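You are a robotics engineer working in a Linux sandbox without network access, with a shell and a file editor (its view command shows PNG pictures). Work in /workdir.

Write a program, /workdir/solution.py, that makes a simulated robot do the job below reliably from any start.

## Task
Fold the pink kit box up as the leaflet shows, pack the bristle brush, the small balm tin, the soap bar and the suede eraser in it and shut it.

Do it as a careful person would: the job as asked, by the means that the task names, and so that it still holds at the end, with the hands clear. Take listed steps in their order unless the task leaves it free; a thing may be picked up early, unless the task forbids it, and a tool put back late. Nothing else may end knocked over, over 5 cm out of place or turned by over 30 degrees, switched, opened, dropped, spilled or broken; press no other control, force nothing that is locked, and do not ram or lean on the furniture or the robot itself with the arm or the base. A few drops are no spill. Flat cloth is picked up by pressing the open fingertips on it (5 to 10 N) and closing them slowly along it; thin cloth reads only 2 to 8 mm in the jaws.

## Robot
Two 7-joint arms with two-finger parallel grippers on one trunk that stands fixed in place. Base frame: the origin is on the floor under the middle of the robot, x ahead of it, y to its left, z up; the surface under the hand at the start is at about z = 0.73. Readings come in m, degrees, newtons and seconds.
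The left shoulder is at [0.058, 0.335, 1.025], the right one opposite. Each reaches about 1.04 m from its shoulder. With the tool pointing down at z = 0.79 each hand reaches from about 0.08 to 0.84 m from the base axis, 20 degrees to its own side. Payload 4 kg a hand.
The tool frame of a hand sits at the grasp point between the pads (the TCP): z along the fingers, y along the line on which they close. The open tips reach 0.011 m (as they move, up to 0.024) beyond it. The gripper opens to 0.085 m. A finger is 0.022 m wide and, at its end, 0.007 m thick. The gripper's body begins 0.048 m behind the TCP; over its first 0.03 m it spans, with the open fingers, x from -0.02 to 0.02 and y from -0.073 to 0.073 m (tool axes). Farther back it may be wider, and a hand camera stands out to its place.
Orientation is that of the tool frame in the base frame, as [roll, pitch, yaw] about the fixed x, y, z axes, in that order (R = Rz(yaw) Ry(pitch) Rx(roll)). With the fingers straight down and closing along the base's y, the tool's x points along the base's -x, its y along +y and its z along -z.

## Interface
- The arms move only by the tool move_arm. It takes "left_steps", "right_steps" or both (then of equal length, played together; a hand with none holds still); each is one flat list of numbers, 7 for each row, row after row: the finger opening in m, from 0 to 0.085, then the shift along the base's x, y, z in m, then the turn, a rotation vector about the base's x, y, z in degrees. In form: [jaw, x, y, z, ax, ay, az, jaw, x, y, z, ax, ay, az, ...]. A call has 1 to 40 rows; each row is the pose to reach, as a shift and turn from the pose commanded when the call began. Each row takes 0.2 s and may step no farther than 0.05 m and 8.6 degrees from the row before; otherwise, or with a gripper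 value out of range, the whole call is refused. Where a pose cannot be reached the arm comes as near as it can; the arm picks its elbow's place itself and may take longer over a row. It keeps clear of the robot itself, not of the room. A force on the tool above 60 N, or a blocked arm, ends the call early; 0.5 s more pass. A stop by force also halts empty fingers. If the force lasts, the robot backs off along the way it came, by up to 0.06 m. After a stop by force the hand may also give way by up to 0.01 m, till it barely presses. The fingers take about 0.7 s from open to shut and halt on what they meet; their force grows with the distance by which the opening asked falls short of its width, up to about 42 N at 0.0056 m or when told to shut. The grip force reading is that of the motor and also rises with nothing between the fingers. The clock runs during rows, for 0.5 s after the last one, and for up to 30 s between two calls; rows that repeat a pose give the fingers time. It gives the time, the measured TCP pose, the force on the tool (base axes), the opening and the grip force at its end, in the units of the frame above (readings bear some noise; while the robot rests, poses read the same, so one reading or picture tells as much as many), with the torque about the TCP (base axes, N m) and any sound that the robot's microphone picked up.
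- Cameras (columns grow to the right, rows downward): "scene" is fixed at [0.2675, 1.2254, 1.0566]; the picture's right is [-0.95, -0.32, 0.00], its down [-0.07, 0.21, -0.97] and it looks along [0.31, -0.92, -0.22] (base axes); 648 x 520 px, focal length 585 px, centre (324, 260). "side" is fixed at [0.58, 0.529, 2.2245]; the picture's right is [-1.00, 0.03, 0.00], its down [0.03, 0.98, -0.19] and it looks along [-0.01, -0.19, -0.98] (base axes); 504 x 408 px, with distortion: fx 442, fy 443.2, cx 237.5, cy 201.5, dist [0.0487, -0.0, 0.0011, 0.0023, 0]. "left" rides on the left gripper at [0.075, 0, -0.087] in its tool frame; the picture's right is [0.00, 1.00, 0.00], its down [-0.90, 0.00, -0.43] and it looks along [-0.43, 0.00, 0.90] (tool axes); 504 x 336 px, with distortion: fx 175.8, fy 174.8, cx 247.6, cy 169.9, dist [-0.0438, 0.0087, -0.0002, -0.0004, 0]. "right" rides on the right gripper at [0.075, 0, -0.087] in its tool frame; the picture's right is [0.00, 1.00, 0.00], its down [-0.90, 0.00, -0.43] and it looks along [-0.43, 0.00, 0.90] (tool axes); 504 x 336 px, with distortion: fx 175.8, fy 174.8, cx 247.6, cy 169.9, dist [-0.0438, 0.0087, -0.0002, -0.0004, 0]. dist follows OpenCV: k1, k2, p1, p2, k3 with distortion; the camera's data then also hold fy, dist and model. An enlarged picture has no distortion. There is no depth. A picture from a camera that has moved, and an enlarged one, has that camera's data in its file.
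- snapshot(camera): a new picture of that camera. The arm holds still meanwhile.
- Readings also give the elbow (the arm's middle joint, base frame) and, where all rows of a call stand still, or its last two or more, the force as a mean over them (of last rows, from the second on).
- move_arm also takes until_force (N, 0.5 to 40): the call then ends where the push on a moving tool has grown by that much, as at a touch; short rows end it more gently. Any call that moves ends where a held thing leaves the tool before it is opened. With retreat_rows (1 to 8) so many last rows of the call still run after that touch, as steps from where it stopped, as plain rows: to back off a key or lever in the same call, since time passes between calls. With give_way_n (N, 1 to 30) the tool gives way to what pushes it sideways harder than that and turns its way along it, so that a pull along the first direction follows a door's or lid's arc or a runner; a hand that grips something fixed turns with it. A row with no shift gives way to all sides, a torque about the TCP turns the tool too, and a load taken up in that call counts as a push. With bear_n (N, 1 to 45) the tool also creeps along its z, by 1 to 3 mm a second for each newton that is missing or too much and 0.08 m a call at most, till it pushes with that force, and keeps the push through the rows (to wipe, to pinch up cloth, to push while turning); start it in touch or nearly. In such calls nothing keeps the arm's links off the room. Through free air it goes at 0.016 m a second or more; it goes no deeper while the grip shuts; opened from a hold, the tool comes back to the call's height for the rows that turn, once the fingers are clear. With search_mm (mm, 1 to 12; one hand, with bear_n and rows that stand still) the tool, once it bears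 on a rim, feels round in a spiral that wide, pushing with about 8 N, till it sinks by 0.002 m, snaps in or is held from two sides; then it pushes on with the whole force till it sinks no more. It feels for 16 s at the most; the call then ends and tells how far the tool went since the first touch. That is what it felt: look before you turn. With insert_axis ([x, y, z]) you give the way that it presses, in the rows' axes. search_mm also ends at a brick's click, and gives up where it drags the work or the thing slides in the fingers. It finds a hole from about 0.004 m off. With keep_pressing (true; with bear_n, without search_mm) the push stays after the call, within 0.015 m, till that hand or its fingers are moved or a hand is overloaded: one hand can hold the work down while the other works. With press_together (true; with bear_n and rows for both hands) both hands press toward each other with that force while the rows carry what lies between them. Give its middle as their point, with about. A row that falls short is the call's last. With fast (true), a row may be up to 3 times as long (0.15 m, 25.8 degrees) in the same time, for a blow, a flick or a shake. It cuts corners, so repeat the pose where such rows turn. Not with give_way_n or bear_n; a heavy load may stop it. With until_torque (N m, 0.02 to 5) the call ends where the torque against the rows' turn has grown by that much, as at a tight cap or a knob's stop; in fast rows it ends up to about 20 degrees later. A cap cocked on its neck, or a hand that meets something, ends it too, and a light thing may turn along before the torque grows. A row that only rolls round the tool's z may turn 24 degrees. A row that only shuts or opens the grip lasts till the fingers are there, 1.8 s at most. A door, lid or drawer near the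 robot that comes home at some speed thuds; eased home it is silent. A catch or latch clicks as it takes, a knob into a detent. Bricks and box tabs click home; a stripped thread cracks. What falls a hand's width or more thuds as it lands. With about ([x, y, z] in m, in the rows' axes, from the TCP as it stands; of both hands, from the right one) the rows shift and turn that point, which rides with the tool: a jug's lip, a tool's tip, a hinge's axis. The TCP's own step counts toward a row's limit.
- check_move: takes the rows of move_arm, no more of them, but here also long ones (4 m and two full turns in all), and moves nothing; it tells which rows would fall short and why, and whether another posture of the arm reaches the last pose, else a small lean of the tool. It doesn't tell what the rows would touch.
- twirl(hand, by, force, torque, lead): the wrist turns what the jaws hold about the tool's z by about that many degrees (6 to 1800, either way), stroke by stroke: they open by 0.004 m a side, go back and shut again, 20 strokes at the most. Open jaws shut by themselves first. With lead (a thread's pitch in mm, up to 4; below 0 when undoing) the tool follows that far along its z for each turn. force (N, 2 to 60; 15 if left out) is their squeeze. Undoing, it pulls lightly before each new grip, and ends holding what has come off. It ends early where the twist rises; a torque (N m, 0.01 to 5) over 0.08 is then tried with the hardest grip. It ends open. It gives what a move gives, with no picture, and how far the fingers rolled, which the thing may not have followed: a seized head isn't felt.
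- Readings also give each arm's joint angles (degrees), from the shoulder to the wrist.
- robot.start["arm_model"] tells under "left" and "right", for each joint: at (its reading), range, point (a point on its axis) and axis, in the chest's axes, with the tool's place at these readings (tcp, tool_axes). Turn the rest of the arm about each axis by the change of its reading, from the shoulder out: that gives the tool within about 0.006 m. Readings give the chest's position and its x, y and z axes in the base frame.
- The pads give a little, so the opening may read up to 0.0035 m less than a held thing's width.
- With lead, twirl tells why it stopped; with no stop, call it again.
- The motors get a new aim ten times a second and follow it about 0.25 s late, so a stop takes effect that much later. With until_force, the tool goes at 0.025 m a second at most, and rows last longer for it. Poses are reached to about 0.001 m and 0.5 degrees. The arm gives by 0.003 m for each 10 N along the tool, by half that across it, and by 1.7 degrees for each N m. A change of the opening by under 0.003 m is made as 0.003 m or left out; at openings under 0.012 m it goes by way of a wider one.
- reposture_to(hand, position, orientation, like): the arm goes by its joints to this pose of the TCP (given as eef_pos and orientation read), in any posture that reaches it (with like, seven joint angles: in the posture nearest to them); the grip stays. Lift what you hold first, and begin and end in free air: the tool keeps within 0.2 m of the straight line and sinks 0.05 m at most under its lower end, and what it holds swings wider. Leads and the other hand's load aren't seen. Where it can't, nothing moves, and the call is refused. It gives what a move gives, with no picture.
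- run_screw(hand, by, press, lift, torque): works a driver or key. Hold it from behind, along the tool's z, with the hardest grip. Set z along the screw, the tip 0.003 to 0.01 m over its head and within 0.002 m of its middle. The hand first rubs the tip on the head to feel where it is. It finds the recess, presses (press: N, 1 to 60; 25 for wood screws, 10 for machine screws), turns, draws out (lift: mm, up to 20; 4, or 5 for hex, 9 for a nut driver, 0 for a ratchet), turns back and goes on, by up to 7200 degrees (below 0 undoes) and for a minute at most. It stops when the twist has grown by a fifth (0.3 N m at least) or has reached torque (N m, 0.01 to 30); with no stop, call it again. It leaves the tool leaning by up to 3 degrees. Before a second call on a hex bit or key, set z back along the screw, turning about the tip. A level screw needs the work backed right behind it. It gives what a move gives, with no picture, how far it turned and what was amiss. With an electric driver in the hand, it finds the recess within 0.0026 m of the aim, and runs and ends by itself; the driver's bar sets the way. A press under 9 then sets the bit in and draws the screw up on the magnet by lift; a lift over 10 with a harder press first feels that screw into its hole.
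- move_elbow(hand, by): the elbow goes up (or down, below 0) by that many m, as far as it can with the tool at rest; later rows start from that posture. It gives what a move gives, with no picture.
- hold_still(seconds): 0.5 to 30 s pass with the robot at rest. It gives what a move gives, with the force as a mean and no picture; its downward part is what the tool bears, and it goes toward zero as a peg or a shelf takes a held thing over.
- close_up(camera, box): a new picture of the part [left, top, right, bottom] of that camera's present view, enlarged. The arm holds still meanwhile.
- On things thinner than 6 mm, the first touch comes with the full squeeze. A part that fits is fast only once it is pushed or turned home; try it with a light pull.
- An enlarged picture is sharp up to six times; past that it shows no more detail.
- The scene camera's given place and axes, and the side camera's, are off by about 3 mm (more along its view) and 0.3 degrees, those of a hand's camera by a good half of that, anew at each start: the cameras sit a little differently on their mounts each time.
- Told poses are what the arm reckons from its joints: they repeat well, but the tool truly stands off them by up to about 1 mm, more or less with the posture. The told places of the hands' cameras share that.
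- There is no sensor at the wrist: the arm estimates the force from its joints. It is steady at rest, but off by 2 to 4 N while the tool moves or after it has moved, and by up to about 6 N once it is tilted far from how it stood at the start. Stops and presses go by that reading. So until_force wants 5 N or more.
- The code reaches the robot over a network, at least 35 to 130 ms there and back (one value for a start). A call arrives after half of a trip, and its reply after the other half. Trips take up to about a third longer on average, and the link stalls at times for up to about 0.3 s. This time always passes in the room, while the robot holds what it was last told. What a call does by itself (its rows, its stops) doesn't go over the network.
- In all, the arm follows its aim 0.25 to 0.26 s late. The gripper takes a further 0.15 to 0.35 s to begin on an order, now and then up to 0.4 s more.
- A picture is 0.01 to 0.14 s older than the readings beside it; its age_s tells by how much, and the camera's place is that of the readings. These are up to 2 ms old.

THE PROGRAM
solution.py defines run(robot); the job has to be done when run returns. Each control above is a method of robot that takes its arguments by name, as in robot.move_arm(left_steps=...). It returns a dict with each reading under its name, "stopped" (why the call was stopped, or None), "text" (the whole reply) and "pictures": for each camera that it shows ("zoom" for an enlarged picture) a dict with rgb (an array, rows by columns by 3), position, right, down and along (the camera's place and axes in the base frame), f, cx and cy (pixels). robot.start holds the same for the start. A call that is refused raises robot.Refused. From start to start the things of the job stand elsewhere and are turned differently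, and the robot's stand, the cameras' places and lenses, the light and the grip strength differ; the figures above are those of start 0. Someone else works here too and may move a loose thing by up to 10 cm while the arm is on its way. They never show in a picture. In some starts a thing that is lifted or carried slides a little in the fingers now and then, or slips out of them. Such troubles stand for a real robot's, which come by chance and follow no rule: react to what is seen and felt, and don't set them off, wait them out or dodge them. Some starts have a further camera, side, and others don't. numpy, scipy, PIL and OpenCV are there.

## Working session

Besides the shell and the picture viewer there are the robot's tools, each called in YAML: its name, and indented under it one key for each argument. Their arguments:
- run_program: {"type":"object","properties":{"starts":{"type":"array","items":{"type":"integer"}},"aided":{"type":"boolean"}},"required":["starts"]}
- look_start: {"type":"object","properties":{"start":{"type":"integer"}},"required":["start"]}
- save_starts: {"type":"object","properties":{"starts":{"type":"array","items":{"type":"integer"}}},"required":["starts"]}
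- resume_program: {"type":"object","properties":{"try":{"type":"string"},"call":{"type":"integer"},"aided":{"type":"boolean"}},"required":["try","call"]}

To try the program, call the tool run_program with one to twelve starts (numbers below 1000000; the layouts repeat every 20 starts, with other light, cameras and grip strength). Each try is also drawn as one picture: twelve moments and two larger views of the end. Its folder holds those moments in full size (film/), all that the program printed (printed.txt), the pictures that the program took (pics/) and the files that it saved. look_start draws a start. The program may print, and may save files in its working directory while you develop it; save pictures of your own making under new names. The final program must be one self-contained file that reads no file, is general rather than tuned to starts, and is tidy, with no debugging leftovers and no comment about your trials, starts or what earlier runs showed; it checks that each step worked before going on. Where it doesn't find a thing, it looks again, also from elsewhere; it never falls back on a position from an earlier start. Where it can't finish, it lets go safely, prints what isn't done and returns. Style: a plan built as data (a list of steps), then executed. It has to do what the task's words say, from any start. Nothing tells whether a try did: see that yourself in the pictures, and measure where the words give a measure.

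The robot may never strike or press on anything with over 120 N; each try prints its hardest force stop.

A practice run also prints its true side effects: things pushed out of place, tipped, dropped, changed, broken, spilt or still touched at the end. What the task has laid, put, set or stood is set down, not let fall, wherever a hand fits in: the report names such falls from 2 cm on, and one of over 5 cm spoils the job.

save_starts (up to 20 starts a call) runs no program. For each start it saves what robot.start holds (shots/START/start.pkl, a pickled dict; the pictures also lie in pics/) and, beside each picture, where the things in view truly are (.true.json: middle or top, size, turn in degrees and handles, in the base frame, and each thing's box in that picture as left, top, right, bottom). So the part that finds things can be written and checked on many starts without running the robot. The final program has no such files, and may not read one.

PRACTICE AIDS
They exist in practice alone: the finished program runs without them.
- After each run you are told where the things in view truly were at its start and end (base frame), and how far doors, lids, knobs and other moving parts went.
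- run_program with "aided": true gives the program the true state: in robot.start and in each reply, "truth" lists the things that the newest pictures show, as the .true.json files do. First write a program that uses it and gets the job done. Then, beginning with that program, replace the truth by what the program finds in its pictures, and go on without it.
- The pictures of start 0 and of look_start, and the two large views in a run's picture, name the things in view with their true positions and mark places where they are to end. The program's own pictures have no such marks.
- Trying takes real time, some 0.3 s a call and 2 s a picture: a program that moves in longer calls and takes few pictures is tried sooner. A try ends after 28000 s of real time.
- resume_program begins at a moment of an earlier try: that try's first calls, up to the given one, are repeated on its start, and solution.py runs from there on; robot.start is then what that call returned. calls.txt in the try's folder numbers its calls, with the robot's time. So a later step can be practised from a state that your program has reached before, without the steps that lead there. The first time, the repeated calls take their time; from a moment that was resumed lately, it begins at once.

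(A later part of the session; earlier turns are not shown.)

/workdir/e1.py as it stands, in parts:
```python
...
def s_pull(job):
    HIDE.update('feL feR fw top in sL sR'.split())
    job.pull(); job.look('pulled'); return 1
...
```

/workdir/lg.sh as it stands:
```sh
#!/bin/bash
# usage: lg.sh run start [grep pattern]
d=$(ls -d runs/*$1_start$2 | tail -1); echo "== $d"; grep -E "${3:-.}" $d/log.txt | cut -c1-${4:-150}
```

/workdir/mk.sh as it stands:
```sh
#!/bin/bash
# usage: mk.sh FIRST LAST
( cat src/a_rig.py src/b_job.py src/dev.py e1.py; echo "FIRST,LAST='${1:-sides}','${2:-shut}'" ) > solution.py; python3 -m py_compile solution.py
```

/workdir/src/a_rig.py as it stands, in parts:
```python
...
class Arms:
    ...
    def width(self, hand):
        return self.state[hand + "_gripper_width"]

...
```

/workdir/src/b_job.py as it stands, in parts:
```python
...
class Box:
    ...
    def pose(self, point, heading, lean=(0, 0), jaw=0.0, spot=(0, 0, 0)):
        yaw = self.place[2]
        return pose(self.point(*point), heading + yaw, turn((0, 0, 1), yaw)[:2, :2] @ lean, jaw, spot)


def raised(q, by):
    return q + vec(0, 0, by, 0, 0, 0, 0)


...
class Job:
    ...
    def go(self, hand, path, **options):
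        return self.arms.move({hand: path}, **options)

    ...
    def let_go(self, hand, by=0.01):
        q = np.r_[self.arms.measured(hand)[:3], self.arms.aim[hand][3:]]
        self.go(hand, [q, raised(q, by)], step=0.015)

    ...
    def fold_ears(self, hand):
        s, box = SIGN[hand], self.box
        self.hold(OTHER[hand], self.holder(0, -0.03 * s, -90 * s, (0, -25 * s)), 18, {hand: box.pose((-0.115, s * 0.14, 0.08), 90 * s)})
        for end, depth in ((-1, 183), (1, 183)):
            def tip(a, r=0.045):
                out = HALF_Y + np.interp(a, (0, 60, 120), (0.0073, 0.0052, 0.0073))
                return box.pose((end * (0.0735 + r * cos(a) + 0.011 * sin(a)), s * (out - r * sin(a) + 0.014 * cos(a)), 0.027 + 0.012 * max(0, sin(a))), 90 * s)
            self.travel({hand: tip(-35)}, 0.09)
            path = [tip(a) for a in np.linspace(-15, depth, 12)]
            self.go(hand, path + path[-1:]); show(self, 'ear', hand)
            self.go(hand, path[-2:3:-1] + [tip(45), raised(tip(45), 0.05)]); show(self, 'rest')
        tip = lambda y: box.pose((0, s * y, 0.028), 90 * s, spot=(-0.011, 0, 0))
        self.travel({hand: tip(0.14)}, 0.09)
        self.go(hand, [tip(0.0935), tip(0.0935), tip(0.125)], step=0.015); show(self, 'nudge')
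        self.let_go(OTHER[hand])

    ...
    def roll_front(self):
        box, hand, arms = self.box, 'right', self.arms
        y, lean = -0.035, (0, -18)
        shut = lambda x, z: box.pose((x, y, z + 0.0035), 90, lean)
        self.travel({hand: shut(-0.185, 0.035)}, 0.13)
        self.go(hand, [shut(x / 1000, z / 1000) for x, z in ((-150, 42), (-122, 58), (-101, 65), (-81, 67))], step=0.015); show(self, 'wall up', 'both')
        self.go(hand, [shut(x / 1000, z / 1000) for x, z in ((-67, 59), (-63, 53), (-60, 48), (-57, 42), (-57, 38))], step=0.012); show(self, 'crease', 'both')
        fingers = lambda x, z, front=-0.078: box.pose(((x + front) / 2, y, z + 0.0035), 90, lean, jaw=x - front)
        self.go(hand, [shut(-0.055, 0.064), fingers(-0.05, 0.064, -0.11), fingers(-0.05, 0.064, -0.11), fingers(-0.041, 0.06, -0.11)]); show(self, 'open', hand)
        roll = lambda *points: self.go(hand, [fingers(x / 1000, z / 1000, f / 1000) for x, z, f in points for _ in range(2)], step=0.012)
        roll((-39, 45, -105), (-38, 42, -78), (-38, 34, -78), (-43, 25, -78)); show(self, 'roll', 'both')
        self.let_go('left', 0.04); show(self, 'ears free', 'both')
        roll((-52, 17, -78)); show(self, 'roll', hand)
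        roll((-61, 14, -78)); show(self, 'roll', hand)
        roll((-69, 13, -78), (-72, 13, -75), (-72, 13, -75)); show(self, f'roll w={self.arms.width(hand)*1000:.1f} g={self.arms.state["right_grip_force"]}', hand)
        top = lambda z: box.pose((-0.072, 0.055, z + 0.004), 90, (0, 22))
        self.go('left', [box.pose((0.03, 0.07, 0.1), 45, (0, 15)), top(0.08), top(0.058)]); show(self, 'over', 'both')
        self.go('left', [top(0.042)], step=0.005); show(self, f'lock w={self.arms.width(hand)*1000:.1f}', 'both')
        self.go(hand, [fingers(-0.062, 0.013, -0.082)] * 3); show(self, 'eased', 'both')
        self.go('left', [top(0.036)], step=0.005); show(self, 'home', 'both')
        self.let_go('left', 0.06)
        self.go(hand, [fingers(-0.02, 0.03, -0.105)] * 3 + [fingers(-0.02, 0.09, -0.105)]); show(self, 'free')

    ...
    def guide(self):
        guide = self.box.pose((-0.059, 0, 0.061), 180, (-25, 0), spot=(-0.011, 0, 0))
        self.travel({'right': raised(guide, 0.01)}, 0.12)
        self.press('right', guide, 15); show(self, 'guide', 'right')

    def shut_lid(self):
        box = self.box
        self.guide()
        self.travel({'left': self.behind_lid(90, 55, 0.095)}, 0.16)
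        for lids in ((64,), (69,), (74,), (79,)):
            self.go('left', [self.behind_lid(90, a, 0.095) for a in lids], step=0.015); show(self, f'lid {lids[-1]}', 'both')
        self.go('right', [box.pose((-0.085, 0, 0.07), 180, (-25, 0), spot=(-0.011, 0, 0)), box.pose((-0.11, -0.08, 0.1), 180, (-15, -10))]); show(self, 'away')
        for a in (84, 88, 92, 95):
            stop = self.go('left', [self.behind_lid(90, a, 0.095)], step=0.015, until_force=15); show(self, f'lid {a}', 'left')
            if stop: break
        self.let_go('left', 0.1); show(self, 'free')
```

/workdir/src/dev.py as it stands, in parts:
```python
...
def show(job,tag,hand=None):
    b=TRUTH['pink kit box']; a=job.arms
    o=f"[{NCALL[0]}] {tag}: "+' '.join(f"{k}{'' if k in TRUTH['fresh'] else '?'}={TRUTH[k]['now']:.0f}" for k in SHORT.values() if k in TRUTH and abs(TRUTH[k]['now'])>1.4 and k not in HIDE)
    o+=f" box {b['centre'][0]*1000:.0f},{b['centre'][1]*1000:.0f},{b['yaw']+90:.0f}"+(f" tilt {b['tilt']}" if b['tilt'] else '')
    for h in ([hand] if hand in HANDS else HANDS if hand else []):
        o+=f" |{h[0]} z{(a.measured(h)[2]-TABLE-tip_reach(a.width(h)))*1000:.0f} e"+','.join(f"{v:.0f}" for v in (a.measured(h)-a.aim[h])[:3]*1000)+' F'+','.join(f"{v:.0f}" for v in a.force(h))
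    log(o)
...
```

run_program:
  starts: [9,6,7,0,11]
  aided: true

```text
start 9: the program ran to its end; ended at 479 s after 263 calls; force stops 1, the hardest at 82 N; side effects: none; picture: runs/046_start9/film.png
truly, at the start (base frame, m): pink kit box middle [0.561, 0.262, 0.731], turned -92.0 degrees; bristle brush middle [0.605, -0.06, 0.749], turned -90.0 degrees; pink kit box inside top [0.563, 0.262, 0.733], turned -92.0 degrees; small balm tin middle [0.53, 0.005, 0.748], turned -90.0 degrees; soap bar middle [0.525, -0.088, 0.748], turned -86.0 degrees; suede eraser middle [0.452, -0.03, 0.747], turned -95.0 degrees; pink kit box left side middle [0.565, 0.378, 0.731], turned to 0.0 degrees (shut 90.0, open 0.0); pink kit box left front ear middle [0.463, 0.382, 0.731], turned to -0.0 degrees (shut 90.0, open 0.0); pink kit box front wall middle [0.46, 0.266, 0.731], turned to -0.0 degrees (shut 90.0, open 0.0); pink kit box wall top middle [0.432, 0.267, 0.731], turned to -0.0 degrees (shut 90.0, open 0.0); pink kit box inner wall middle [0.405, 0.268, 0.731], turned to 0.0 degrees (shut 90.0, open 0.0); pink kit box left back ear middle [0.666, 0.375, 0.731], turned to 0.0 degrees (shut 90.0, open 0.0); pink kit box back wall middle [0.663, 0.259, 0.731], turned to -0.0 degrees (shut 90.0, open 0.0); pink kit box right side middle [0.557, 0.146, 0.731], turned to 0.0 degrees (shut 90.0, open 0.0); pink kit box right front ear middle [0.455, 0.15, 0.731], turned to -0.0 degrees (shut 90.0, open 0.0); goods board middle [0.53, -0.04, 0.734], turned -90.0 degrees
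truly, at the end (base frame, m): pink kit box middle [0.419, 0.273, 0.731], turned -91.0 degrees; bristle brush middle [0.451, 0.311, 0.743], turned -91.0 degrees; pink kit box inside top [0.421, 0.273, 0.733], turned -91.0 degrees; small balm tin middle [0.398, 0.312, 0.742], turned -92.0 degrees; soap bar middle [0.446, 0.232, 0.742], turned -92.0 degrees; suede eraser middle [0.392, 0.233, 0.741], turned -91.0 degrees; pink kit box left lid wing middle [0.423, 0.361, 0.758], turned to 87.8 degrees (shut 90.0, open 0.0); pink kit box right lid wing middle [0.419, 0.185, 0.758], turned to 87.8 degrees (shut 90.0, open 0.0); pink kit box left back ear middle [0.492, 0.336, 0.756], turned to 92.2 degrees (shut 90.0, open 0.0); pink kit box right back ear middle [0.49, 0.207, 0.756], turned to 92.3 degrees (shut 90.0, open 0.0); pink kit box left side middle [0.421, 0.365, 0.756], turned to 89.6 degrees (shut 90.0, open 0.0); pink kit box lid middle [0.424, 0.273, 0.777], turned to 92.3 degrees (shut 90.0, open 0.0); pink kit box right side middle [0.417, 0.181, 0.756], turned to 89.6 degrees (shut 90.0, open 0.0); pink kit box back wall middle [0.495, 0.271, 0.756], turned to 90.3 degrees (shut 90.0, open 0.0); pink kit box wall top middle [0.345, 0.275, 0.781], turned to 87.4 degrees (shut 90.0, open 0.0); pink kit box left front ear middle [0.347, 0.337, 0.756], turned to 89.6 degrees (shut 90.0, open 0.0)
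truly, parts that move: pink kit box left side turns from 90 (shut) to 0 (open) degrees: 0 at the start, 0 to 136.5 on the way, 89.6 at the end; pink kit box left front ear turns from 90 (shut) to 0 (open) degrees: -0 at the start, -3.4 to 171.9 on the way, 89.6 at the end; pink kit box front wall turns from 90 (shut) to 0 (open) degrees: -0 at the start, -0.1 to 90.6 on the way, 89.4 at the end; pink kit box wall top turns from 90 (shut) to 0 (open) degrees: -0 at the start, -0 to 96.7 on the way, 87.4 at the end; pink kit box inner wall turns from 90 (shut) to 0 (open) degrees: 0 at the start, 0 to 108.5 on the way, 91.8 at the end; pink kit box left back ear turns from 90 (shut) to 0 (open) degrees: 0 at the start, -3.4 to 172 on the way, 92.2 at the end; pink kit box back wall turns from 90 (shut) to 0 (open) degrees: -0 at the start, -0.6 to 90.6 on the way, 90.3 at the end; pink kit box right side turns from 90 (shut) to 0 (open) degrees: 0 at the start, 0 to 136.8 on the way, 89.6 at the end

start 6: the program ran to its end; ended at 192 s after 111 calls; force stops 0; side effects: none; picture: runs/046_start6/film.png
truly, at the start (base frame, m): pink kit box middle [0.485, 0.055, 0.731], turned -90.0 degrees; bristle brush middle [0.555, -0.26, 0.749], turned -90.0 degrees; pink kit box inside top [0.487, 0.055, 0.733], turned -90.0 degrees; small balm tin middle [0.48, -0.195, 0.748], turned -90.0 degrees; soap bar middle [0.475, -0.288, 0.748], turned -86.0 degrees; suede eraser middle [0.402, -0.23, 0.747], turned -95.0 degrees; pink kit box back wall middle [0.587, 0.055, 0.731], turned to -0.0 degrees (shut 90.0, open 0.0); pink kit box left side middle [0.485, 0.171, 0.731], turned to 0.0 degrees (shut 90.0, open 0.0); pink kit box left back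 ear middle [0.586, 0.171, 0.731], turned to 0.0 degrees (shut 90.0, open 0.0); pink kit box front wall middle [0.384, 0.055, 0.731], turned to -0.0 degrees (shut 90.0, open 0.0); pink kit box lid middle [0.683, 0.055, 0.731], turned to 0.0 degrees (shut 90.0, open 0.0); pink kit box left lid wing middle [0.686, 0.161, 0.731], turned to 0.0 degrees (shut 90.0, open 0.0); pink kit box left front ear middle [0.383, 0.171, 0.731], turned to -0.0 degrees (shut 90.0, open 0.0); pink kit box right side middle [0.485, -0.061, 0.731], turned to 0.0 degrees (shut 90.0, open 0.0); pink kit box right back ear middle [0.586, -0.061, 0.731], turned to 0.0 degrees (shut 90.0, open 0.0); pink kit box wall top middle [0.356, 0.055, 0.731], turned to -0.0 degrees (shut 90.0, open 0.0)
truly, at the end (base frame, m): pink kit box middle [0.488, 0.057, 0.732], turned -90.0 degrees; bristle brush middle [0.555, -0.26, 0.749], turned -90.0 degrees; pink kit box inside top [0.489, 0.057, 0.733], turned -90.0 degrees; small balm tin middle [0.48, -0.195, 0.748], turned -90.0 degrees; soap bar middle [0.475, -0.288, 0.748], turned -86.0 degrees; suede eraser middle [0.402, -0.23, 0.747], turned -95.0 degrees; pink kit box left back ear middle [0.564, 0.13, 0.764], turned to 84.6 degrees (shut 90.0, open 0.0); pink kit box right back ear middle [0.563, -0.017, 0.764], turned to 84.1 degrees (shut 90.0, open 0.0); pink kit box left side middle [0.488, 0.156, 0.755], turned to 70.8 degrees (shut 90.0, open 0.0); pink kit box right side middle [0.487, -0.043, 0.755], turned to 70.6 degrees (shut 90.0, open 0.0); pink kit box left front ear middle [0.413, 0.129, 0.764], turned to 86.4 degrees (shut 90.0, open 0.0); pink kit box right front ear middle [0.412, -0.015, 0.764], turned to 86.7 degrees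 (shut 90.0, open 0.0); pink kit box inner wall middle [0.403, 0.057, 0.787], turned to 56.0 degrees (shut 90.0, open 0.0); pink kit box back wall middle [0.589, 0.056, 0.731], turned to -0.0 degrees (shut 90.0, open 0.0); pink kit box wall top middle [0.381, 0.057, 0.773], turned to 47.0 degrees (shut 90.0, open 0.0); pink kit box front wall middle [0.395, 0.057, 0.751], turned to 50.8 degrees (shut 90.0, open 0.0)
truly, parts that move: pink kit box back wall turns from 90 (shut) to 0 (open) degrees: -0 at the start, -0 to 0.5 on the way, -0 at the end; pink kit box left side turns from 90 (shut) to 0 (open) degrees: 0 at the start, 0 to 136.1 on the way, 70.8 at the end; pink kit box left back ear turns from 90 (shut) to 0 (open) degrees: 0 at the start, -2.7 to 172 on the way, 84.6 at the end; pink kit box front wall turns from 90 (shut) to 0 (open) degrees: -0 at the start, -0.1 to 90.4 on the way, 50.8 at the end; pink kit box lid turns from 90 (shut) to 0 (open) degrees: 0 at the start, 0 to 0 on the way, -0 at the end; pink kit box left lid wing turns from 90 (shut) to 0 (open) degrees: 0 at the start, 0 to 0 on the way, 0 at the end; pink kit box left front ear turns from 90 (shut) to 0 (open) degrees: -0 at the start, -2.7 to 172 on the way, 86.4 at the end; pink kit box right side turns from 90 (shut) to 0 (open) degrees: 0 at the start, 0 to 137.4 on the way, 70.6 at the end

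start 7: the program ran to its end; ended at 216 s after 117 calls; force stops 0; side effects: none; picture: runs/046_start7/film.png
truly, at the start (base frame, m): pink kit box middle [0.567, 0.167, 0.731], turned -91.0 degrees; bristle brush middle [0.605, -0.16, 0.749], turned -90.0 degrees; pink kit box inside top [0.569, 0.167, 0.733], turned -91.0 degrees; small balm tin middle [0.53, -0.095, 0.748], turned -90.0 degrees; soap bar middle [0.525, -0.188, 0.748], turned -86.0 degrees; suede eraser middle [0.452, -0.13, 0.747], turned -95.0 degrees; goods board middle [0.53, -0.14, 0.734], turned -90.0 degrees; pink kit box left front ear middle [0.467, 0.285, 0.731], turned to -0.0 degrees (shut 90.0, open 0.0); pink kit box front wall middle [0.466, 0.168, 0.731], turned to -0.0 degrees (shut 90.0, open 0.0); pink kit box wall top middle [0.438, 0.169, 0.731], turned to -0.0 degrees (shut 90.0, open 0.0); pink kit box left side middle [0.569, 0.283, 0.731], turned to 0.0 degrees (shut 90.0, open 0.0); pink kit box inner wall middle [0.411, 0.169, 0.731], turned to 0.0 degrees (shut 90.0, open 0.0); pink kit box right front ear middle [0.463, 0.052, 0.731], turned to -0.0 degrees (shut 90.0, open 0.0); pink kit box left back ear middle [0.67, 0.282, 0.731], turned to 0.0 degrees (shut 90.0, open 0.0); pink kit box back wall middle [0.669, 0.166, 0.731], turned to -0.0 degrees (shut 90.0, open 0.0); pink kit box right side middle [0.566, 0.051, 0.731], turned to 0.0 degrees (shut 90.0, open 0.0)
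truly, at the end (base frame, m): pink kit box middle [0.587, 0.175, 0.731], turned -93.0 degrees; bristle brush middle [0.605, -0.16, 0.749], turned -90.0 degrees; pink kit box inside top [0.589, 0.175, 0.733], turned -93.0 degrees; small balm tin middle [0.53, -0.095, 0.748], turned -90.0 degrees; soap bar middle [0.525, -0.188, 0.748], turned -86.0 degrees; suede eraser middle [0.452, -0.13, 0.747], turned -95.0 degrees; pink kit box right back ear middle [0.657, 0.098, 0.764], turned to 87.9 degrees (shut 90.0, open 0.0); pink kit box left back ear middle [0.673, 0.246, 0.763], turned to 70.1 degrees (shut 90.0, open 0.0); pink kit box right side middle [0.582, 0.076, 0.755], turned to 70.7 degrees (shut 90.0, open 0.0); pink kit box left side middle [0.592, 0.275, 0.755], turned to 70.6 degrees (shut 90.0, open 0.0); pink kit box left front ear middle [0.517, 0.251, 0.764], turned to 88.9 degrees (shut 90.0, open 0.0); pink kit box right front ear middle [0.51, 0.107, 0.764], turned to 89.2 degrees (shut 90.0, open 0.0); pink kit box inner wall middle [0.49, 0.18, 0.797], turned to 34.5 degrees (shut 90.0, open 0.0); pink kit box wall top middle [0.479, 0.181, 0.773], turned to 34.4 degrees (shut 90.0, open 0.0); pink kit box back wall middle [0.688, 0.17, 0.731], turned to 0.0 degrees (shut 90.0, open 0.0); pink kit box front wall middle [0.495, 0.18, 0.75], turned to 50.0 degrees (shut 90.0, open 0.0)
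truly, parts that move: pink kit box left front ear turns from 90 (shut) to 0 (open) degrees: -0 at the start, -3 to 171.7 on the way, 88.9 at the end; pink kit box front wall turns from 90 (shut) to 0 (open) degrees: -0 at the start, -0.1 to 90.7 on the way, 50 at the end; pink kit box wall top turns from 90 (shut) to 0 (open) degrees: -0 at the start, -0.1 to 69.8 on the way, 34.4 at the end; pink kit box left side turns from 90 (shut) to 0 (open) degrees: 0 at the start, 0 to 136.2 on the way, 70.6 at the end; pink kit box inner wall turns from 90 (shut) to 0 (open) degrees: 0 at the start, 0 to 62.4 on the way, 34.5 at the end; pink kit box right front ear turns from 90 (shut) to 0 (open) degrees: -0 at the start, -4.6 to 171.4 on the way, 89.2 at the end; pink kit box left back ear turns from 90 (shut) to 0 (open) degrees: 0 at the start, -3 to 171 on the way, 70.1 at the end; pink kit box back wall turns from 90 (shut) to 0 (open) degrees: -0 at the start, -0.1 to 0.5 on the way, 0 at the end

start 0: the program ran to its end; ended at 475 s after 260 calls; force stops 0; side effects: none; picture: runs/046_start0/film.png
truly, at the start (base frame, m): pink kit box middle [0.499, 0.218, 0.731], turned -90.0 degrees; bristle brush middle [0.555, -0.11, 0.749], turned -90.0 degrees; pink kit box inside top [0.501, 0.218, 0.733], turned -90.0 degrees; small balm tin middle [0.48, -0.045, 0.748], turned -90.0 degrees; soap bar middle [0.475, -0.138, 0.748], turned -86.0 degrees; suede eraser middle [0.402, -0.08, 0.747], turned -95.0 degrees; pink kit box left side middle [0.5, 0.334, 0.731], turned to 0.0 degrees (shut 90.0, open 0.0); pink kit box front wall middle [0.398, 0.219, 0.731], turned to -0.0 degrees (shut 90.0, open 0.0); pink kit box wall top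 middle [0.37, 0.219, 0.731], turned to -0.0 degrees (shut 90.0, open 0.0); pink kit box back wall middle [0.6, 0.218, 0.731], turned to -0.0 degrees (shut 90.0, open 0.0); pink kit box left front ear middle [0.397, 0.335, 0.731], turned to -0.0 degrees (shut 90.0, open 0.0); pink kit box inner wall middle [0.343, 0.219, 0.731], turned to 0.0 degrees (shut 90.0, open 0.0); pink kit box left back ear middle [0.6, 0.334, 0.731], turned to 0.0 degrees (shut 90.0, open 0.0); pink kit box right side middle [0.498, 0.102, 0.731], turned to 0.0 degrees (shut 90.0, open 0.0); pink kit box right front ear middle [0.396, 0.103, 0.731], turned to -0.0 degrees (shut 90.0, open 0.0); goods board middle [0.48, -0.09, 0.734], turned -90.0 degrees
truly, at the end (base frame, m): pink kit box middle [0.408, 0.226, 0.731], turned -90.0 degrees; bristle brush middle [0.438, 0.264, 0.743], turned -90.0 degrees; pink kit box inside top [0.41, 0.226, 0.733], turned -90.0 degrees; small balm tin middle [0.556, -0.084, 0.748], turned -89.0 degrees; soap bar middle [0.437, 0.183, 0.742], turned -89.0 degrees; suede eraser middle [0.383, 0.182, 0.741], turned -89.0 degrees; pink kit box left lid wing middle [0.411, 0.314, 0.758], turned to 87.8 degrees (shut 90.0, open 0.0); pink kit box right lid wing middle [0.411, 0.138, 0.758], turned to 87.8 degrees (shut 90.0, open 0.0); pink kit box left back ear middle [0.481, 0.29, 0.756], turned to 89.6 degrees (shut 90.0, open 0.0); pink kit box right back ear middle [0.482, 0.162, 0.756], turned to 89.6 degrees (shut 90.0, open 0.0); pink kit box lid middle [0.413, 0.226, 0.777], turned to 92.7 degrees (shut 90.0, open 0.0); pink kit box left side middle [0.408, 0.318, 0.756], turned to 89.5 degrees (shut 90.0, open 0.0); pink kit box right side middle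 [0.408, 0.134, 0.756], turned to 89.5 degrees (shut 90.0, open 0.0); pink kit box back wall middle [0.485, 0.226, 0.756], turned to 89.9 degrees (shut 90.0, open 0.0); pink kit box wall top middle [0.335, 0.226, 0.781], turned to 81.4 degrees (shut 90.0, open 0.0); pink kit box left front ear middle [0.335, 0.288, 0.756], turned to 89.6 degrees (shut 90.0, open 0.0)
truly, parts that move: pink kit box left side turns from 90 (shut) to 0 (open) degrees: 0 at the start, 0 to 136.2 on the way, 89.5 at the end; pink kit box front wall turns from 90 (shut) to 0 (open) degrees: -0 at the start, -0.1 to 90.6 on the way, 89.5 at the end; pink kit box wall top turns from 90 (shut) to 0 (open) degrees: -0 at the start, -0 to 84.9 on the way, 81.4 at the end; pink kit box back wall turns from 90 (shut) to 0 (open) degrees: -0 at the start, -1.4 to 90.7 on the way, 89.9 at the end; pink kit box left front ear turns from 90 (shut) to 0 (open) degrees: -0 at the start, -3.1 to 171.9 on the way, 89.6 at the end; pink kit box inner wall turns from 90 (shut) to 0 (open) degrees: 0 at the start, 0 to 109.6 on the way, 97.6 at the end; pink kit box left back ear turns from 90 (shut) to 0 (open) degrees: 0 at the start, -3.1 to 172 on the way, 89.6 at the end; pink kit box right side turns from 90 (shut) to 0 (open) degrees: 0 at the start, 0 to 137.3 on the way, 89.5 at the end

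start 11: the program ran to its end; ended at 203 s after 112 calls; force stops 0; side effects: none; picture: runs/046_start11/film.png
truly, at the start (base frame, m): pink kit box middle [0.435, 0.155, 0.731], turned -90.0 degrees; bristle brush middle [0.505, -0.16, 0.749], turned -90.0 degrees; pink kit box inside top [0.437, 0.155, 0.733], turned -90.0 degrees; small balm tin middle [0.43, -0.095, 0.748], turned -90.0 degrees; soap bar middle [0.425, -0.188, 0.748], turned -86.0 degrees; suede eraser middle [0.352, -0.13, 0.747], turned -95.0 degrees; pink kit box left back ear middle [0.536, 0.271, 0.731], turned to 0.0 degrees (shut 90.0, open 0.0); pink kit box left side middle [0.435, 0.271, 0.731], turned to 0.0 degrees (shut 90.0, open 0.0); pink kit box back wall middle [0.537, 0.155, 0.731], turned to -0.0 degrees (shut 90.0, open 0.0); pink kit box left lid wing middle [0.636, 0.261, 0.731], turned to 0.0 degrees (shut 90.0, open 0.0); pink kit box lid middle [0.633, 0.155, 0.731], turned to 0.0 degrees (shut 90.0, open 0.0); pink kit box left front ear middle [0.333, 0.271, 0.731], turned to -0.0 degrees (shut 90.0, open 0.0); pink kit box front wall middle [0.334, 0.155, 0.731], turned to -0.0 degrees (shut 90.0, open 0.0); goods board middle [0.43, -0.14, 0.734], turned -90.0 degrees; pink kit box right back ear middle [0.536, 0.039, 0.731], turned to 0.0 degrees (shut 90.0, open 0.0); pink kit box right side middle [0.435, 0.039, 0.731], turned to 0.0 degrees (shut 90.0, open 0.0)
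truly, at the end (base frame, m): pink kit box middle [0.444, 0.157, 0.732], turned -91.0 degrees; bristle brush middle [0.505, -0.16, 0.749], turned -90.0 degrees; pink kit box inside top [0.446, 0.157, 0.733], turned -91.0 degrees; small balm tin middle [0.43, -0.095, 0.748], turned -90.0 degrees; soap bar middle [0.425, -0.188, 0.748], turned -86.0 degrees; suede eraser middle [0.352, -0.13, 0.747], turned -95.0 degrees; pink kit box left back ear middle [0.52, 0.23, 0.764], turned to 85.4 degrees (shut 90.0, open 0.0); pink kit box right back ear middle [0.518, 0.083, 0.764], turned to 85.2 degrees (shut 90.0, open 0.0); pink kit box left side middle [0.445, 0.257, 0.755], turned to 70.9 degrees (shut 90.0, open 0.0); pink kit box right side middle [0.442, 0.058, 0.755], turned to 70.9 degrees (shut 90.0, open 0.0); pink kit box left front ear middle [0.37, 0.23, 0.764], turned to 86.6 degrees (shut 90.0, open 0.0); pink kit box right front ear middle [0.368, 0.086, 0.764], turned to 86.7 degrees (shut 90.0, open 0.0); pink kit box inner wall middle [0.359, 0.158, 0.787], turned to 56.9 degrees (shut 90.0, open 0.0); pink kit box back wall middle [0.545, 0.156, 0.732], turned to 0.0 degrees (shut 90.0, open 0.0); pink kit box wall top middle [0.337, 0.159, 0.773], turned to 45.6 degrees (shut 90.0, open 0.0); pink kit box front wall middle [0.352, 0.158, 0.751], turned to 51.5 degrees (shut 90.0, open 0.0)
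truly, parts that move: pink kit box left back ear turns from 90 (shut) to 0 (open) degrees: 0 at the start, -5 to 171.9 on the way, 85.4 at the end; pink kit box left side turns from 90 (shut) to 0 (open) degrees: 0 at the start, 0 to 137.4 on the way, 70.9 at the end; pink kit box back wall turns from 90 (shut) to 0 (open) degrees: -0 at the start, -0 to -0 on the way, 0 at the end; pink kit box left lid wing turns from 90 (shut) to 0 (open) degrees: 0 at the start, 0 to 0 on the way, 0 at the end; pink kit box lid turns from 90 (shut) to 0 (open) degrees: 0 at the start, 0 to 0 on the way, -0 at the end; pink kit box left front ear turns from 90 (shut) to 0 (open) degrees: -0 at the start, -5 to 171.6 on the way, 86.6 at the end; pink kit box front wall turns from 90 (shut) to 0 (open) degrees: -0 at the start, -0.1 to 90.5 on the way, 51.5 at the end; pink kit box right back ear turns from 90 (shut) to 0 (open) degrees: 0 at the start, -4.7 to 172 on the way, 85.2 at the end
```

```bash
cd /workdir; for s in 9 6 7 0 11; do ./lg.sh 046 $s "LOOK (front|locked|pulled|flap|back|packed|lowered|shut)|FAILED|STOP|NOTE" 130 | grep -v "left the tool"; done
```

```text
== runs/046_start9
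[89] == LOOK front t=142.6: sL=70 sR=71 feL=89 feR=91 fw=36 in=21 box 568,263,-2
   NOTE 110 heard: click, click
[116] == LOOK locked t=197.2: sL=89 sR=89 feL=90 feR=90 beL=88 beR=88 fw=89 top=89 in=90 box 570,269,-2
[122] == LOOK pulled t=210.0: beL=88 beR=88 box 410,273,-2
[181] == LOOK flap t=298.7: beL=93 beR=93 wL?=47 wR?=45 flap?=91 box 413,273,0
[199] == LOOK back t=334.3: beL=93 beR=93 bw=34 wL=47 wR=45 flap=90 box 412,273,0
[224] == LOOK packed t=402.6: bw=34 wL=47 wR=45 flap=90 box 411,272,0
   STOP 230 stopped in row 18 (right hand): the force on the tool passed its limit at 82 N (the readings are from after the stop) 
[244] == LOOK lowered t=445.1: bw=90 lid=62 wL=87 wR=87 flap=90 box 413,272,-1
[263] == LOOK shut t=478.6: bw=90 lid=92 wL=88 wR=88 flap?=91 box 419,273,-1
== runs/046_start6
[85] == LOOK front t=137.7: sL=70 sR=70 feL=89 feR=88 fw?=36 in=19 box 486,52,0
[111] == LOOK locked t=192.3: sL=71 sR=71 feL=86 feR=87 beL=85 beR=84 fw=51 top=47 in=56 box 488,57,0
FAILED lock
== runs/046_start7
[90] == LOOK front t=152.9: sL=70 sR=71 feL=89 feR=89 fw=38 in=23 box 573,170,-1
[117] == LOOK locked t=215.8: sL=71 sR=71 feL=89 feR=89 beL=70 beR=88 fw=50 top=34 in=34 box 587,175,-3
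FAILED lock
== runs/046_start0
[86] == LOOK front t=140.2: sL=70 sR=70 feL=89 feR=88 fw=32 in=22 box 507,221,0
   NOTE 108 heard: click, click
[114] == LOOK locked t=198.4: sL=89 sR=89 feL=90 feR=90 beL=87 beR=90 fw=89 top=85 in=94 box 510,221,0
[120] == LOOK pulled t=210.7: beL=87 beR=90 box 410,221,0
[179] == LOOK flap t=302.9: beL=93 beR=95 wL?=46 wR?=46 flap?=91 box 414,220,2
[197] == LOOK back t=339.5: beL=93 beR=95 bw=35 wL=46 wR=46 flap=91 box 413,221,2
[222] == LOOK packed t=395.6: bw=35 wL=46 wR=46 flap=91 box 411,224,1
[241] == LOOK lowered t=438.4: bw=84 lid=64 wL=87 wR=87 flap=91 box 405,223,1
[260] == LOOK shut t=474.6: bw=90 lid=93 wL=88 wR=88 flap?=91 box 408,226,0
== runs/046_start11
[85] == LOOK front t=144.4: sL=71 sR=71 feL=89 feR=89 fw=36 in=19 box 441,155,0
[112] == LOOK locked t=203.1: sL=71 sR=71 feL=87 feR=87 beL=85 beR=85 fw=52 top=46 in=57 box 444,157,-1
FAILED lock
```

```bash
cd /workdir; for s in 6 11 7; do ./lg.sh 046 $s | sed -n '/LOOK front/,$p' | cut -c1-140; done; ./lg.sh 046 9 | sed -n '/LOOK packed/,/LOOK lowered/p' | head -8;  ./lg.sh 046 0 | grep -E "grip|down"
```

```text
[85] == LOOK front t=137.7: sL=70 sR=70 feL=89 feR=88 fw?=36 in=19 box 486,52,0
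[87] around: sL=70 sR=84 feL?=89 feR=88 beL=89 beR=88 fw=36 in=19 box 486,55,0 |r z5 e0,-0,-0 F-1,1,-1
[88] ears: sL=85 sR=84 feL?=89 feR=88 beL=88 beR=88 fw=36 in=19 box 486,55,0 |l z46 e0,0,2 F-0,0,4
[92] ears: sL=92 sR=92 feL?=89 feR=88 beL=83 beR=82 fw=35 in=19 box 486,54,1 |l z36 e4,-4,14 F0,0,21
[93] off: sL=92 sR=92 feL=89 feR=88 beL=83 beR=82 fw?=35 in?=19 box 486,54,1
[95] wall up: sL?=92 sR=92 fw=86 top=6 in=26 box 486,54,1 |l z36 e4,-4,14 F1,-1,20 |r z70 e-0,-0,1 F-3,0,1
[96] crease: sL=92 sR=92 fw=90 top=69 in=42 box 486,54,1 |l z36 e4,-3,14 F0,-0,20 |r z50 e3,2,10 F-4,1,18
[97] open: sL?=92 sR=92 fw=90 top=53 in=28 box 486,54,1 |r z64 e-0,0,1 F-0,1,2
[98] roll: sL?=92 sR=92 fw=90 top=73 in=61 box 486,54,1 |l z36 e4,-3,14 F0,-0,20 |r z30 e-0,0,2 F-1,-0,5
[99] ears free: sL=88 sR=88 fw=90 top=74 in=60 box 486,54,1 |l z75 e-1,-0,-1 F0,-1,-2 |r z29 e-0,0,2 F-1,0,4
[100] roll: sL=89 sR=89 fw=89 top=88 in=64 box 486,54,0 |r z20 e0,0,1 F0,1,0
[101] roll: sL=89 sR=89 fw=89 top=90 in=72 box 486,54,0 |r z19 e1,0,2 F3,3,2
[102] roll w=16.5 g=27.8: sL=88 sR=88 fw=89 top=78 in=91 box 484,54,0 |r z19 e1,-0,4 F0,2,5
[103] over: sL=88 sR=88 fw=89 top=73 in=98 box 484,54,0 |l z60 e-1,0,-0 F1,0,0 |r z19 e0,0,4 F-0,2,6
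[104] lock w=14.3: sL=88 sR=88 fw=90 top=73 in=99 box 484,54,0 |l z55 e-1,0,11 F-3,2,25 |r z19 e0,0,4 F1,3,5
[105] eased: sL=88 sR=88 fw=89 top=74 in=98 box 484,54,0 |l z55 e-1,0,11 F-3,2,25 |r z16 e-1,-0,0 F-0,3,-1
[106] home: sL=88 sR=88 fw=89 top=74 in=98 box 484,54,0 |l z55 e-1,0,17 F-5,4,39 |r z16 e-1,-0,1 F-0,3,-1
[108] free: sL=71 sR=71 fw=51 top=47 in=56 box 488,57,0
[111] == LOOK locked t=192.3: sL=71 sR=71 feL=86 feR=87 beL=85 beR=84 fw=51 top=47 in=56 box 488,57,0
FAILED lock
[85] == LOOK front t=144.4: sL=71 sR=71 feL=89 feR=89 fw=36 in=19 box 441,155,0
[87] around: sL=71 sR=90 feL?=89 feR=89 beL=89 beR=89 fw=36 in=19 box 441,154,0 |r z6 e0,-0,1 F1,1,4
[88] ears: sL=88 sR=90 feL?=89 feR=89 beL=89 beR=89 fw=36 in=19 box 441,154,0 |l z44 e-0,-0,0 F2,0,4
[92] ears: sL=92 sR=92 feL?=89 feR=89 beL=84 beR=84 fw=36 in=19 box 441,154,0 |l z33 e3,-2,10 F1,-0,19
[93] off: sL=92 sR=92 feL=89 feR=89 beL=85 beR=85 fw?=36 in?=19 box 441,154,0
[95] wall up: sL=92 sR=92 fw=88 top=6 in=26 box 441,154,0 |l z31 e3,-2,8 F1,-1,17 |r z69 e-0,1,-1 F-1,0,-0
[96] crease: sL=92 sR=92 fw=90 top=69 in=41 box 441,154,0 |l z32 e3,-2,8 F1,-1,16 |r z52 e-0,3,12 F-3,-0,21
[97] open: sL=92 sR=92 fw=90 top=54 in=28 box 441,154,0 |r z63 e-1,1,0 F-1,-1,3
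   STOP 98 stopped in row 10 (right hand): the held thing left the tool; the commanded pose is now the measured one
[99] roll: sL=92 sR=92 fw=90 top=71 in=64 box 441,154,0 |l z31 e4,-2,7 F2,-0,18 |r z29 e1,0,1 F1,-1,3
[100] ears free: sL=88 sR=88 fw=90 top=71 in=64 box 441,154,0 |l z67 e-0,-0,-1 F2,-0,-0 |r z28 e1,0,1 F1,-1,3
[101] roll: sL=89 sR=89 fw=89 top=83 in=69 box 440,154,0 |r z20 e-0,1,1 F2,2,4
[102] roll: sL=89 sR=89 fw=89 top=87 in=76 box 440,153,0 |r z17 e0,1,1 F1,1,6
[103] roll w=16.3 g=21.3: sL=88 sR=88 fw=89 top=76 in=93 box 438,154,0 |r z17 e1,1,2 F0,-0,6
[104] over: sL=88 sR=88 fw=89 top=74 in=98 box 438,154,0 |l z60 e1,-1,-1 F2,-1,1 |r z17 e0,1,2 F0,-0,6
[105] lock w=14.8: sL=88 sR=88 fw=89 top=73 in=98 box 438,154,0 |l z54 e2,-1,10 F1,-1,29 |r z17 e0,1,2 F1,1,5
[106] eased: sL=88 sR=88 fw=89 top=74 in=98 box 438,154,0 |l z54 e2,-1,10 F1,-1,29 |r z15 e-0,0,-0 F1,1,-1
[107] home: sL=88 sR=88 fw=89 top=74 in=98 box 438,154,0 |l z53 e2,-1,15 F-1,-1,46 |r z15 e-1,0,-0 F1,1,-1
[109] free: sL=71 sR=71 fw=52 top=46 in=57 box 444,157,-1
[112] == LOOK locked t=203.1: sL=71 sR=71 feL=87 feR=87 beL=85 beR=85 fw=52 top=46 in=57 box 444,157,-1
FAILED lock
[90] == LOOK front t=152.9: sL=70 sR=71 feL=89 feR=89 fw=38 in=23 box 573,170,-1
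[92] around: sL=70 sR=90 feL?=89 feR=89 beL=70 beR=89 fw=37 in=23 box 574,170,-1 |r z6 e-0,-0,1 F-1,0,0
[93] ears: sL=70 sR=90 feL?=89 feR=89 beL=70 beR=89 fw=37 in=23 box 574,170,-1 |l z44 e-0,0,-0 F-2,1,3
[97] ears: sL=70 sR=92 feL?=89 feR=89 beL=70 beR=82 fw=37 in=23 box 573,169,-1 |l z35 e3,-3,12 F-2,2,18
[98] off: sL=70 sR=92 feL?=89 feR=89 beL=70 beR=82 fw?=37 in=23 box 573,169,-1
[100] wall up: sL?=70 sR=92 fw=85 top=5 in=31 box 573,169,-1 |l z35 e4,-3,12 F-1,1,18 |r z70 e-1,-1,1 F-1,0,1
[101] crease: sL=78 sR=92 fw=91 top=48 in=33 box 579,171,-3 |l z35 e3,-2,11 F-0,3,17 |r z58 e-3,3,18 F-10,-5,26
[102] open: sL=72 sR=92 fw=90 top=36 in=32 box 579,171,-3 |r z65 e-0,0,2 F1,2,4
[103] roll: sL=76 sR=92 fw=89 top=39 in=42 box 579,171,-3 |l z35 e4,-2,11 F-1,2,17 |r z35 e2,2,7 F2,2,9
[104] ears free: sL=76 sR=80 fw=88 top=39 in=43 box 579,171,-3 |l z75 e-1,-0,0 F0,2,1 |r z35 e1,2,7 F2,2,9
[105] roll: sL=76 sR=80 fw=88 top=38 in=45 box 579,171,-3 |r z34 e5,2,13 F4,0,16
[106] roll: sL=76 sR=80 fw=85 top=38 in=49 box 579,171,-3 |r z33 e7,3,14 F6,1,16
[107] roll w=44.0 g=7.9: sL=79 sR=80 fw=78 top=37 in=60 box 579,171,-2 |r z30 e6,3,12 F6,2,14
[108] over: sL=80 sR=80 fw=78 top=37 in=62 box 578,171,-2 |l z60 e-0,-0,-0 F-1,1,3 |r z28 e5,3,11 F5,2,13
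   STOP 109 stopped in row 4 (right hand): the held thing left the tool; the commanded pose is now the measured one
[110] lock w=43.2: sL=83 sR=83 fw=81 top=46 in=58 box 578,171,-2 |l z57 e4,-0,13 F-4,2,29 |r z25 e6,2,8 F5,0,11
[111] eased: sL=84 sR=83 fw=81 top=47 in=58 box 578,171,-2 |l z57 e4,-0,13 F-3,2,29 |r z24 e5,2,7 F4,0,10
[112] home: sL=90 sR=87 fw=79 top=70 in=42 box 578,171,-2 |l z54 e4,-0,16 F-4,1,35 |r z21 e3,1,3 F4,2,6
[114] free: sL=71 sR=71 fw=50 top=34 in=34 box 587,175,-3
[117] == LOOK locked t=215.8: sL=71 sR=71 feL=89 feR=89 beL=70 beR=88 fw=50 top=34 in=34 box 587,175,-3
FAILED lock
[224] == LOOK packed t=402.6: bw=34 wL=47 wR=45 flap=90 box 411,272,0
[229] guide: bw=34 wL?=47 wR?=45 flap?=90 box 411,272,0 |r z51 e1,4,11 F0,3,13
   STOP 230 stopped in row 18 (right hand): the force on the tool passed its limit at 82 N (the readings are from after the stop) (forearm on the othe
[231] up: bw?=34 lid=41 wL=47 wR=45 flap=90 box 412,270,0 |l z145 e-0,-1,1 F0,0,1 |r z51 e-0,0,0 F1,1,2
[232] let go: bw?=34 lid=40 wL=47 wR=45 flap=90 box 412,270,0
[233] right on: bw=91 lid=40 wL=47 wR=45 flap=90 box 411,270,0 |l z146 e-0,-1,1 F0,0,1 |r z122 e0,0,-0 F-0,1,2
[234] left on: bw?=91 lid=40 wL=47 wR=45 flap=90 box 410,269,-1 |l z123 e0,-1,1 F-1,0,-1 |r z122 e-0,0,0 F-0,1,2
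[235] squeeze: bw?=91 lid=39 wL=82 wR=78 flap=90 box 407,273,-1 |l z123 e0,2,0 F-0,6,-2 |r z122 e0,-2,-1 F-0,-6,2
[201] grip bristle brush w=27.9 g=28.0: bw=35 wL=46 wR=46 flap=91 box 413,221,2 |r z12 e-1,-0,-1 F2,1,2
[203] down: bw=35 wL?=46 wR?=46 flap?=91 box 413,221,2 |r z6 e-0,-0,2 F0,0,6
[206] grip small balm tin w=45.0 g=0.0: bw=35 wL=46 wR=46 flap?=91 box 413,221,2 |r z12 e-1,-0,-1 F2,-1,3
[208] down: bw=35 wL?=46 wR?=46 flap?=91 box 413,221,2 |r z3 e-0,-0,-0 F1,0,1
[211] grip soap bar w=40.0 g=27.9: bw?=35 wL=46 wR=46 flap=91 box 412,224,1 |r z12 e-1,-0,-1 F3,1,0
[213] down: bw=35 wL?=46 wR?=46 flap?=91 box 412,224,1 |r z6 e0,0,0 F3,1,4
[216] grip suede eraser w=27.9 g=27.8: bw?=35 wL=46 wR=46 flap?=91 box 412,224,1 |r z13 e-1,-0,0 F1,0,1
[218] down: bw=35 wL?=46 wR?=46 flap?=91 box 412,224,1 |r z7 e0,0,0 F2,-1,3
```

```bash
cd /workdir && ./lg.sh 046 7 | sed -n '/LOOK ears_right/,/LOOK ears_left/p' | cut -c1-170; grep -n "82 N" runs/046_start9/log.txt | cut -c1-400; grep -E "^ *(22[4-9]|23[01])" runs/046_start9/calls.txt | cut -c1-300; ls runs/046_start9/film
```

```text
[37] == LOOK ears_right t=65.4: sR=71 feR=89 beR=89 box 568,167,0
[45] edge lag=19.7 shift=[0.6 0.3]: sR=71 feR=89 beR=89 box 569,168,0 |l z0 e-1,20,1 F-2,26,2 |r z4 e10,1,29 F-2,-9,37
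[46] up: sL=39 sR=71 feR=89 beR=89 box 569,168,-1 |l z31 e-1,15,5 F-2,19,10
[47] flip: sL=15 sR=71 feR=89 beR=89 box 569,168,-1 |l z24 e0,0,1 F-3,0,1
[49] over: sL=136 sR=71 feL=-3 feR=89 beL=-3 beR=89 box 569,168,0 |l z31 e-0,3,2 F-2,6,6
[50] rest: sL=70 sR=71 feR=89 beR=89 box 569,168,0 |l z40 e-0,0,0 F-3,2,1
[54] == LOOK side_left t=91.7: sL=70 sR=71 feR=89 beR=89 box 569,168,0
[61] ear: sL=62 sR=71 feL=172 feR=89 beR=89 box 570,169,0 |l z27 e-1,-1,-0 F-2,-0,1
[62] rest: sL=62 sR=71 feL=89 feR=89 beR=89 box 570,169,0
[64] ear: sL=60 sR=71 feL=89 feR=89 beL=171 beR=89 box 570,169,0 |l z27 e-1,-1,0 F-0,-0,2
[65] rest: sL=54 sR=71 feL=89 feR=89 beL=70 beR=89 box 570,169,0
[67] nudge: sL=71 sR=71 feL=89 feR=89 beL=70 beR=89 box 570,169,0
[71] == LOOK ears_left t=121.5: sL=71 sR=71 feL=89 feR=89 beL=70 beR=89 box 570,169,0
99:   STOP 230 stopped in row 18 (right hand): the force on the tool passed its limit at 82 N (the readings are from after the stop) (forearm on the other arm); the commanded pose is now the measured one
224 402.7 s snapshot
225 411.2 s move_arm
226 412.1 s move_arm
227 412.9 s move_arm
228 413.6 s move_arm
229 414.4 s move_arm
230 418.5 s move_arm
231 423.1 s move_arm
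00_0s.png
01_26s.png
02_50s.png
03_72s.png
04_97s.png
05_126s.png
06_160s.png
07_201s.png
08_251s.png
09_310s.png
10_390s.png
11_479s.png
```

```bash
cd /workdir && python3 - <<'E'
s=open('src/b_job.py').read()
a=s.index("        roll((-39, 45, -105), (-38, 42, -78)"); b=s.index("        top = lambda z: box.pose((-0.072")
s=s[:a]+'''        roll((-39, 45, -105), (-38, 42, -78), (-38, 34, -78), (-43, 26, -78), (-52, 19, -78)); show(self, 'roll', 'both')
        roll((-60, 17, -78), (-65, 18, -78), (-65, 18, -78)); show(self, f'roll w={self.arms.width(hand)*1000:.1f}', 'both')
        self.let_go('left', 0.04); show(self, 'ears free', 'both')
        roll((-72, 20, -75), (-72, 20, -75)); show(self, f'roll w={self.arms.width(hand)*1000:.1f} g={self.arms.state["right_grip_force"]}', hand)
'''+s[b:]
s=s.replace("[fingers(-0.062, 0.013, -0.082)] * 3","[fingers(-0.062, 0.02, -0.082)] * 3")
s=s.replace("""            self.go(hand, path[-2:3:-1] + [tip(45), raised(tip(45), 0.05)]); show(self, 'rest')
""","""            self.go(hand, path[-2:3:-1] + [tip(45)]); show(self, 'back')
            self.go(hand, [tip(a) for a in (60, 80, 100, 110, 100, 90, 80, 70, 55)] + [raised(tip(55), 0.05)]); show(self, 'rest')
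""")
s=s.replace("""        guide = self.box.pose((-0.059, 0, 0.061), 180, (-25, 0), spot=(-0.011, 0, 0))""","""        guide = self.box.pose((-0.059, -0.04, 0.061), 180, (-25, -15), spot=(-0.011, 0, 0))""")
s=s.replace("[box.pose((-0.085, 0, 0.07), 180, (-25, 0), spot=(-0.011, 0, 0)), box.pose((-0.11, -0.08, 0.1), 180, (-15, -10))]","[box.pose((-0.085, -0.04, 0.07), 180, (-25, -15), spot=(-0.011, 0, 0)), box.pose((-0.11, -0.1, 0.1), 180, (-15, -15))]")
open('src/b_job.py','w').write(s)
e=open('e1.py').read()
e=e.replace("'feL feR fw top in sL sR","'feL feR fw in sL sR")
open('e1.py','w').write(e)
E
./mk.sh sides shut
```

```text
(no output)
```

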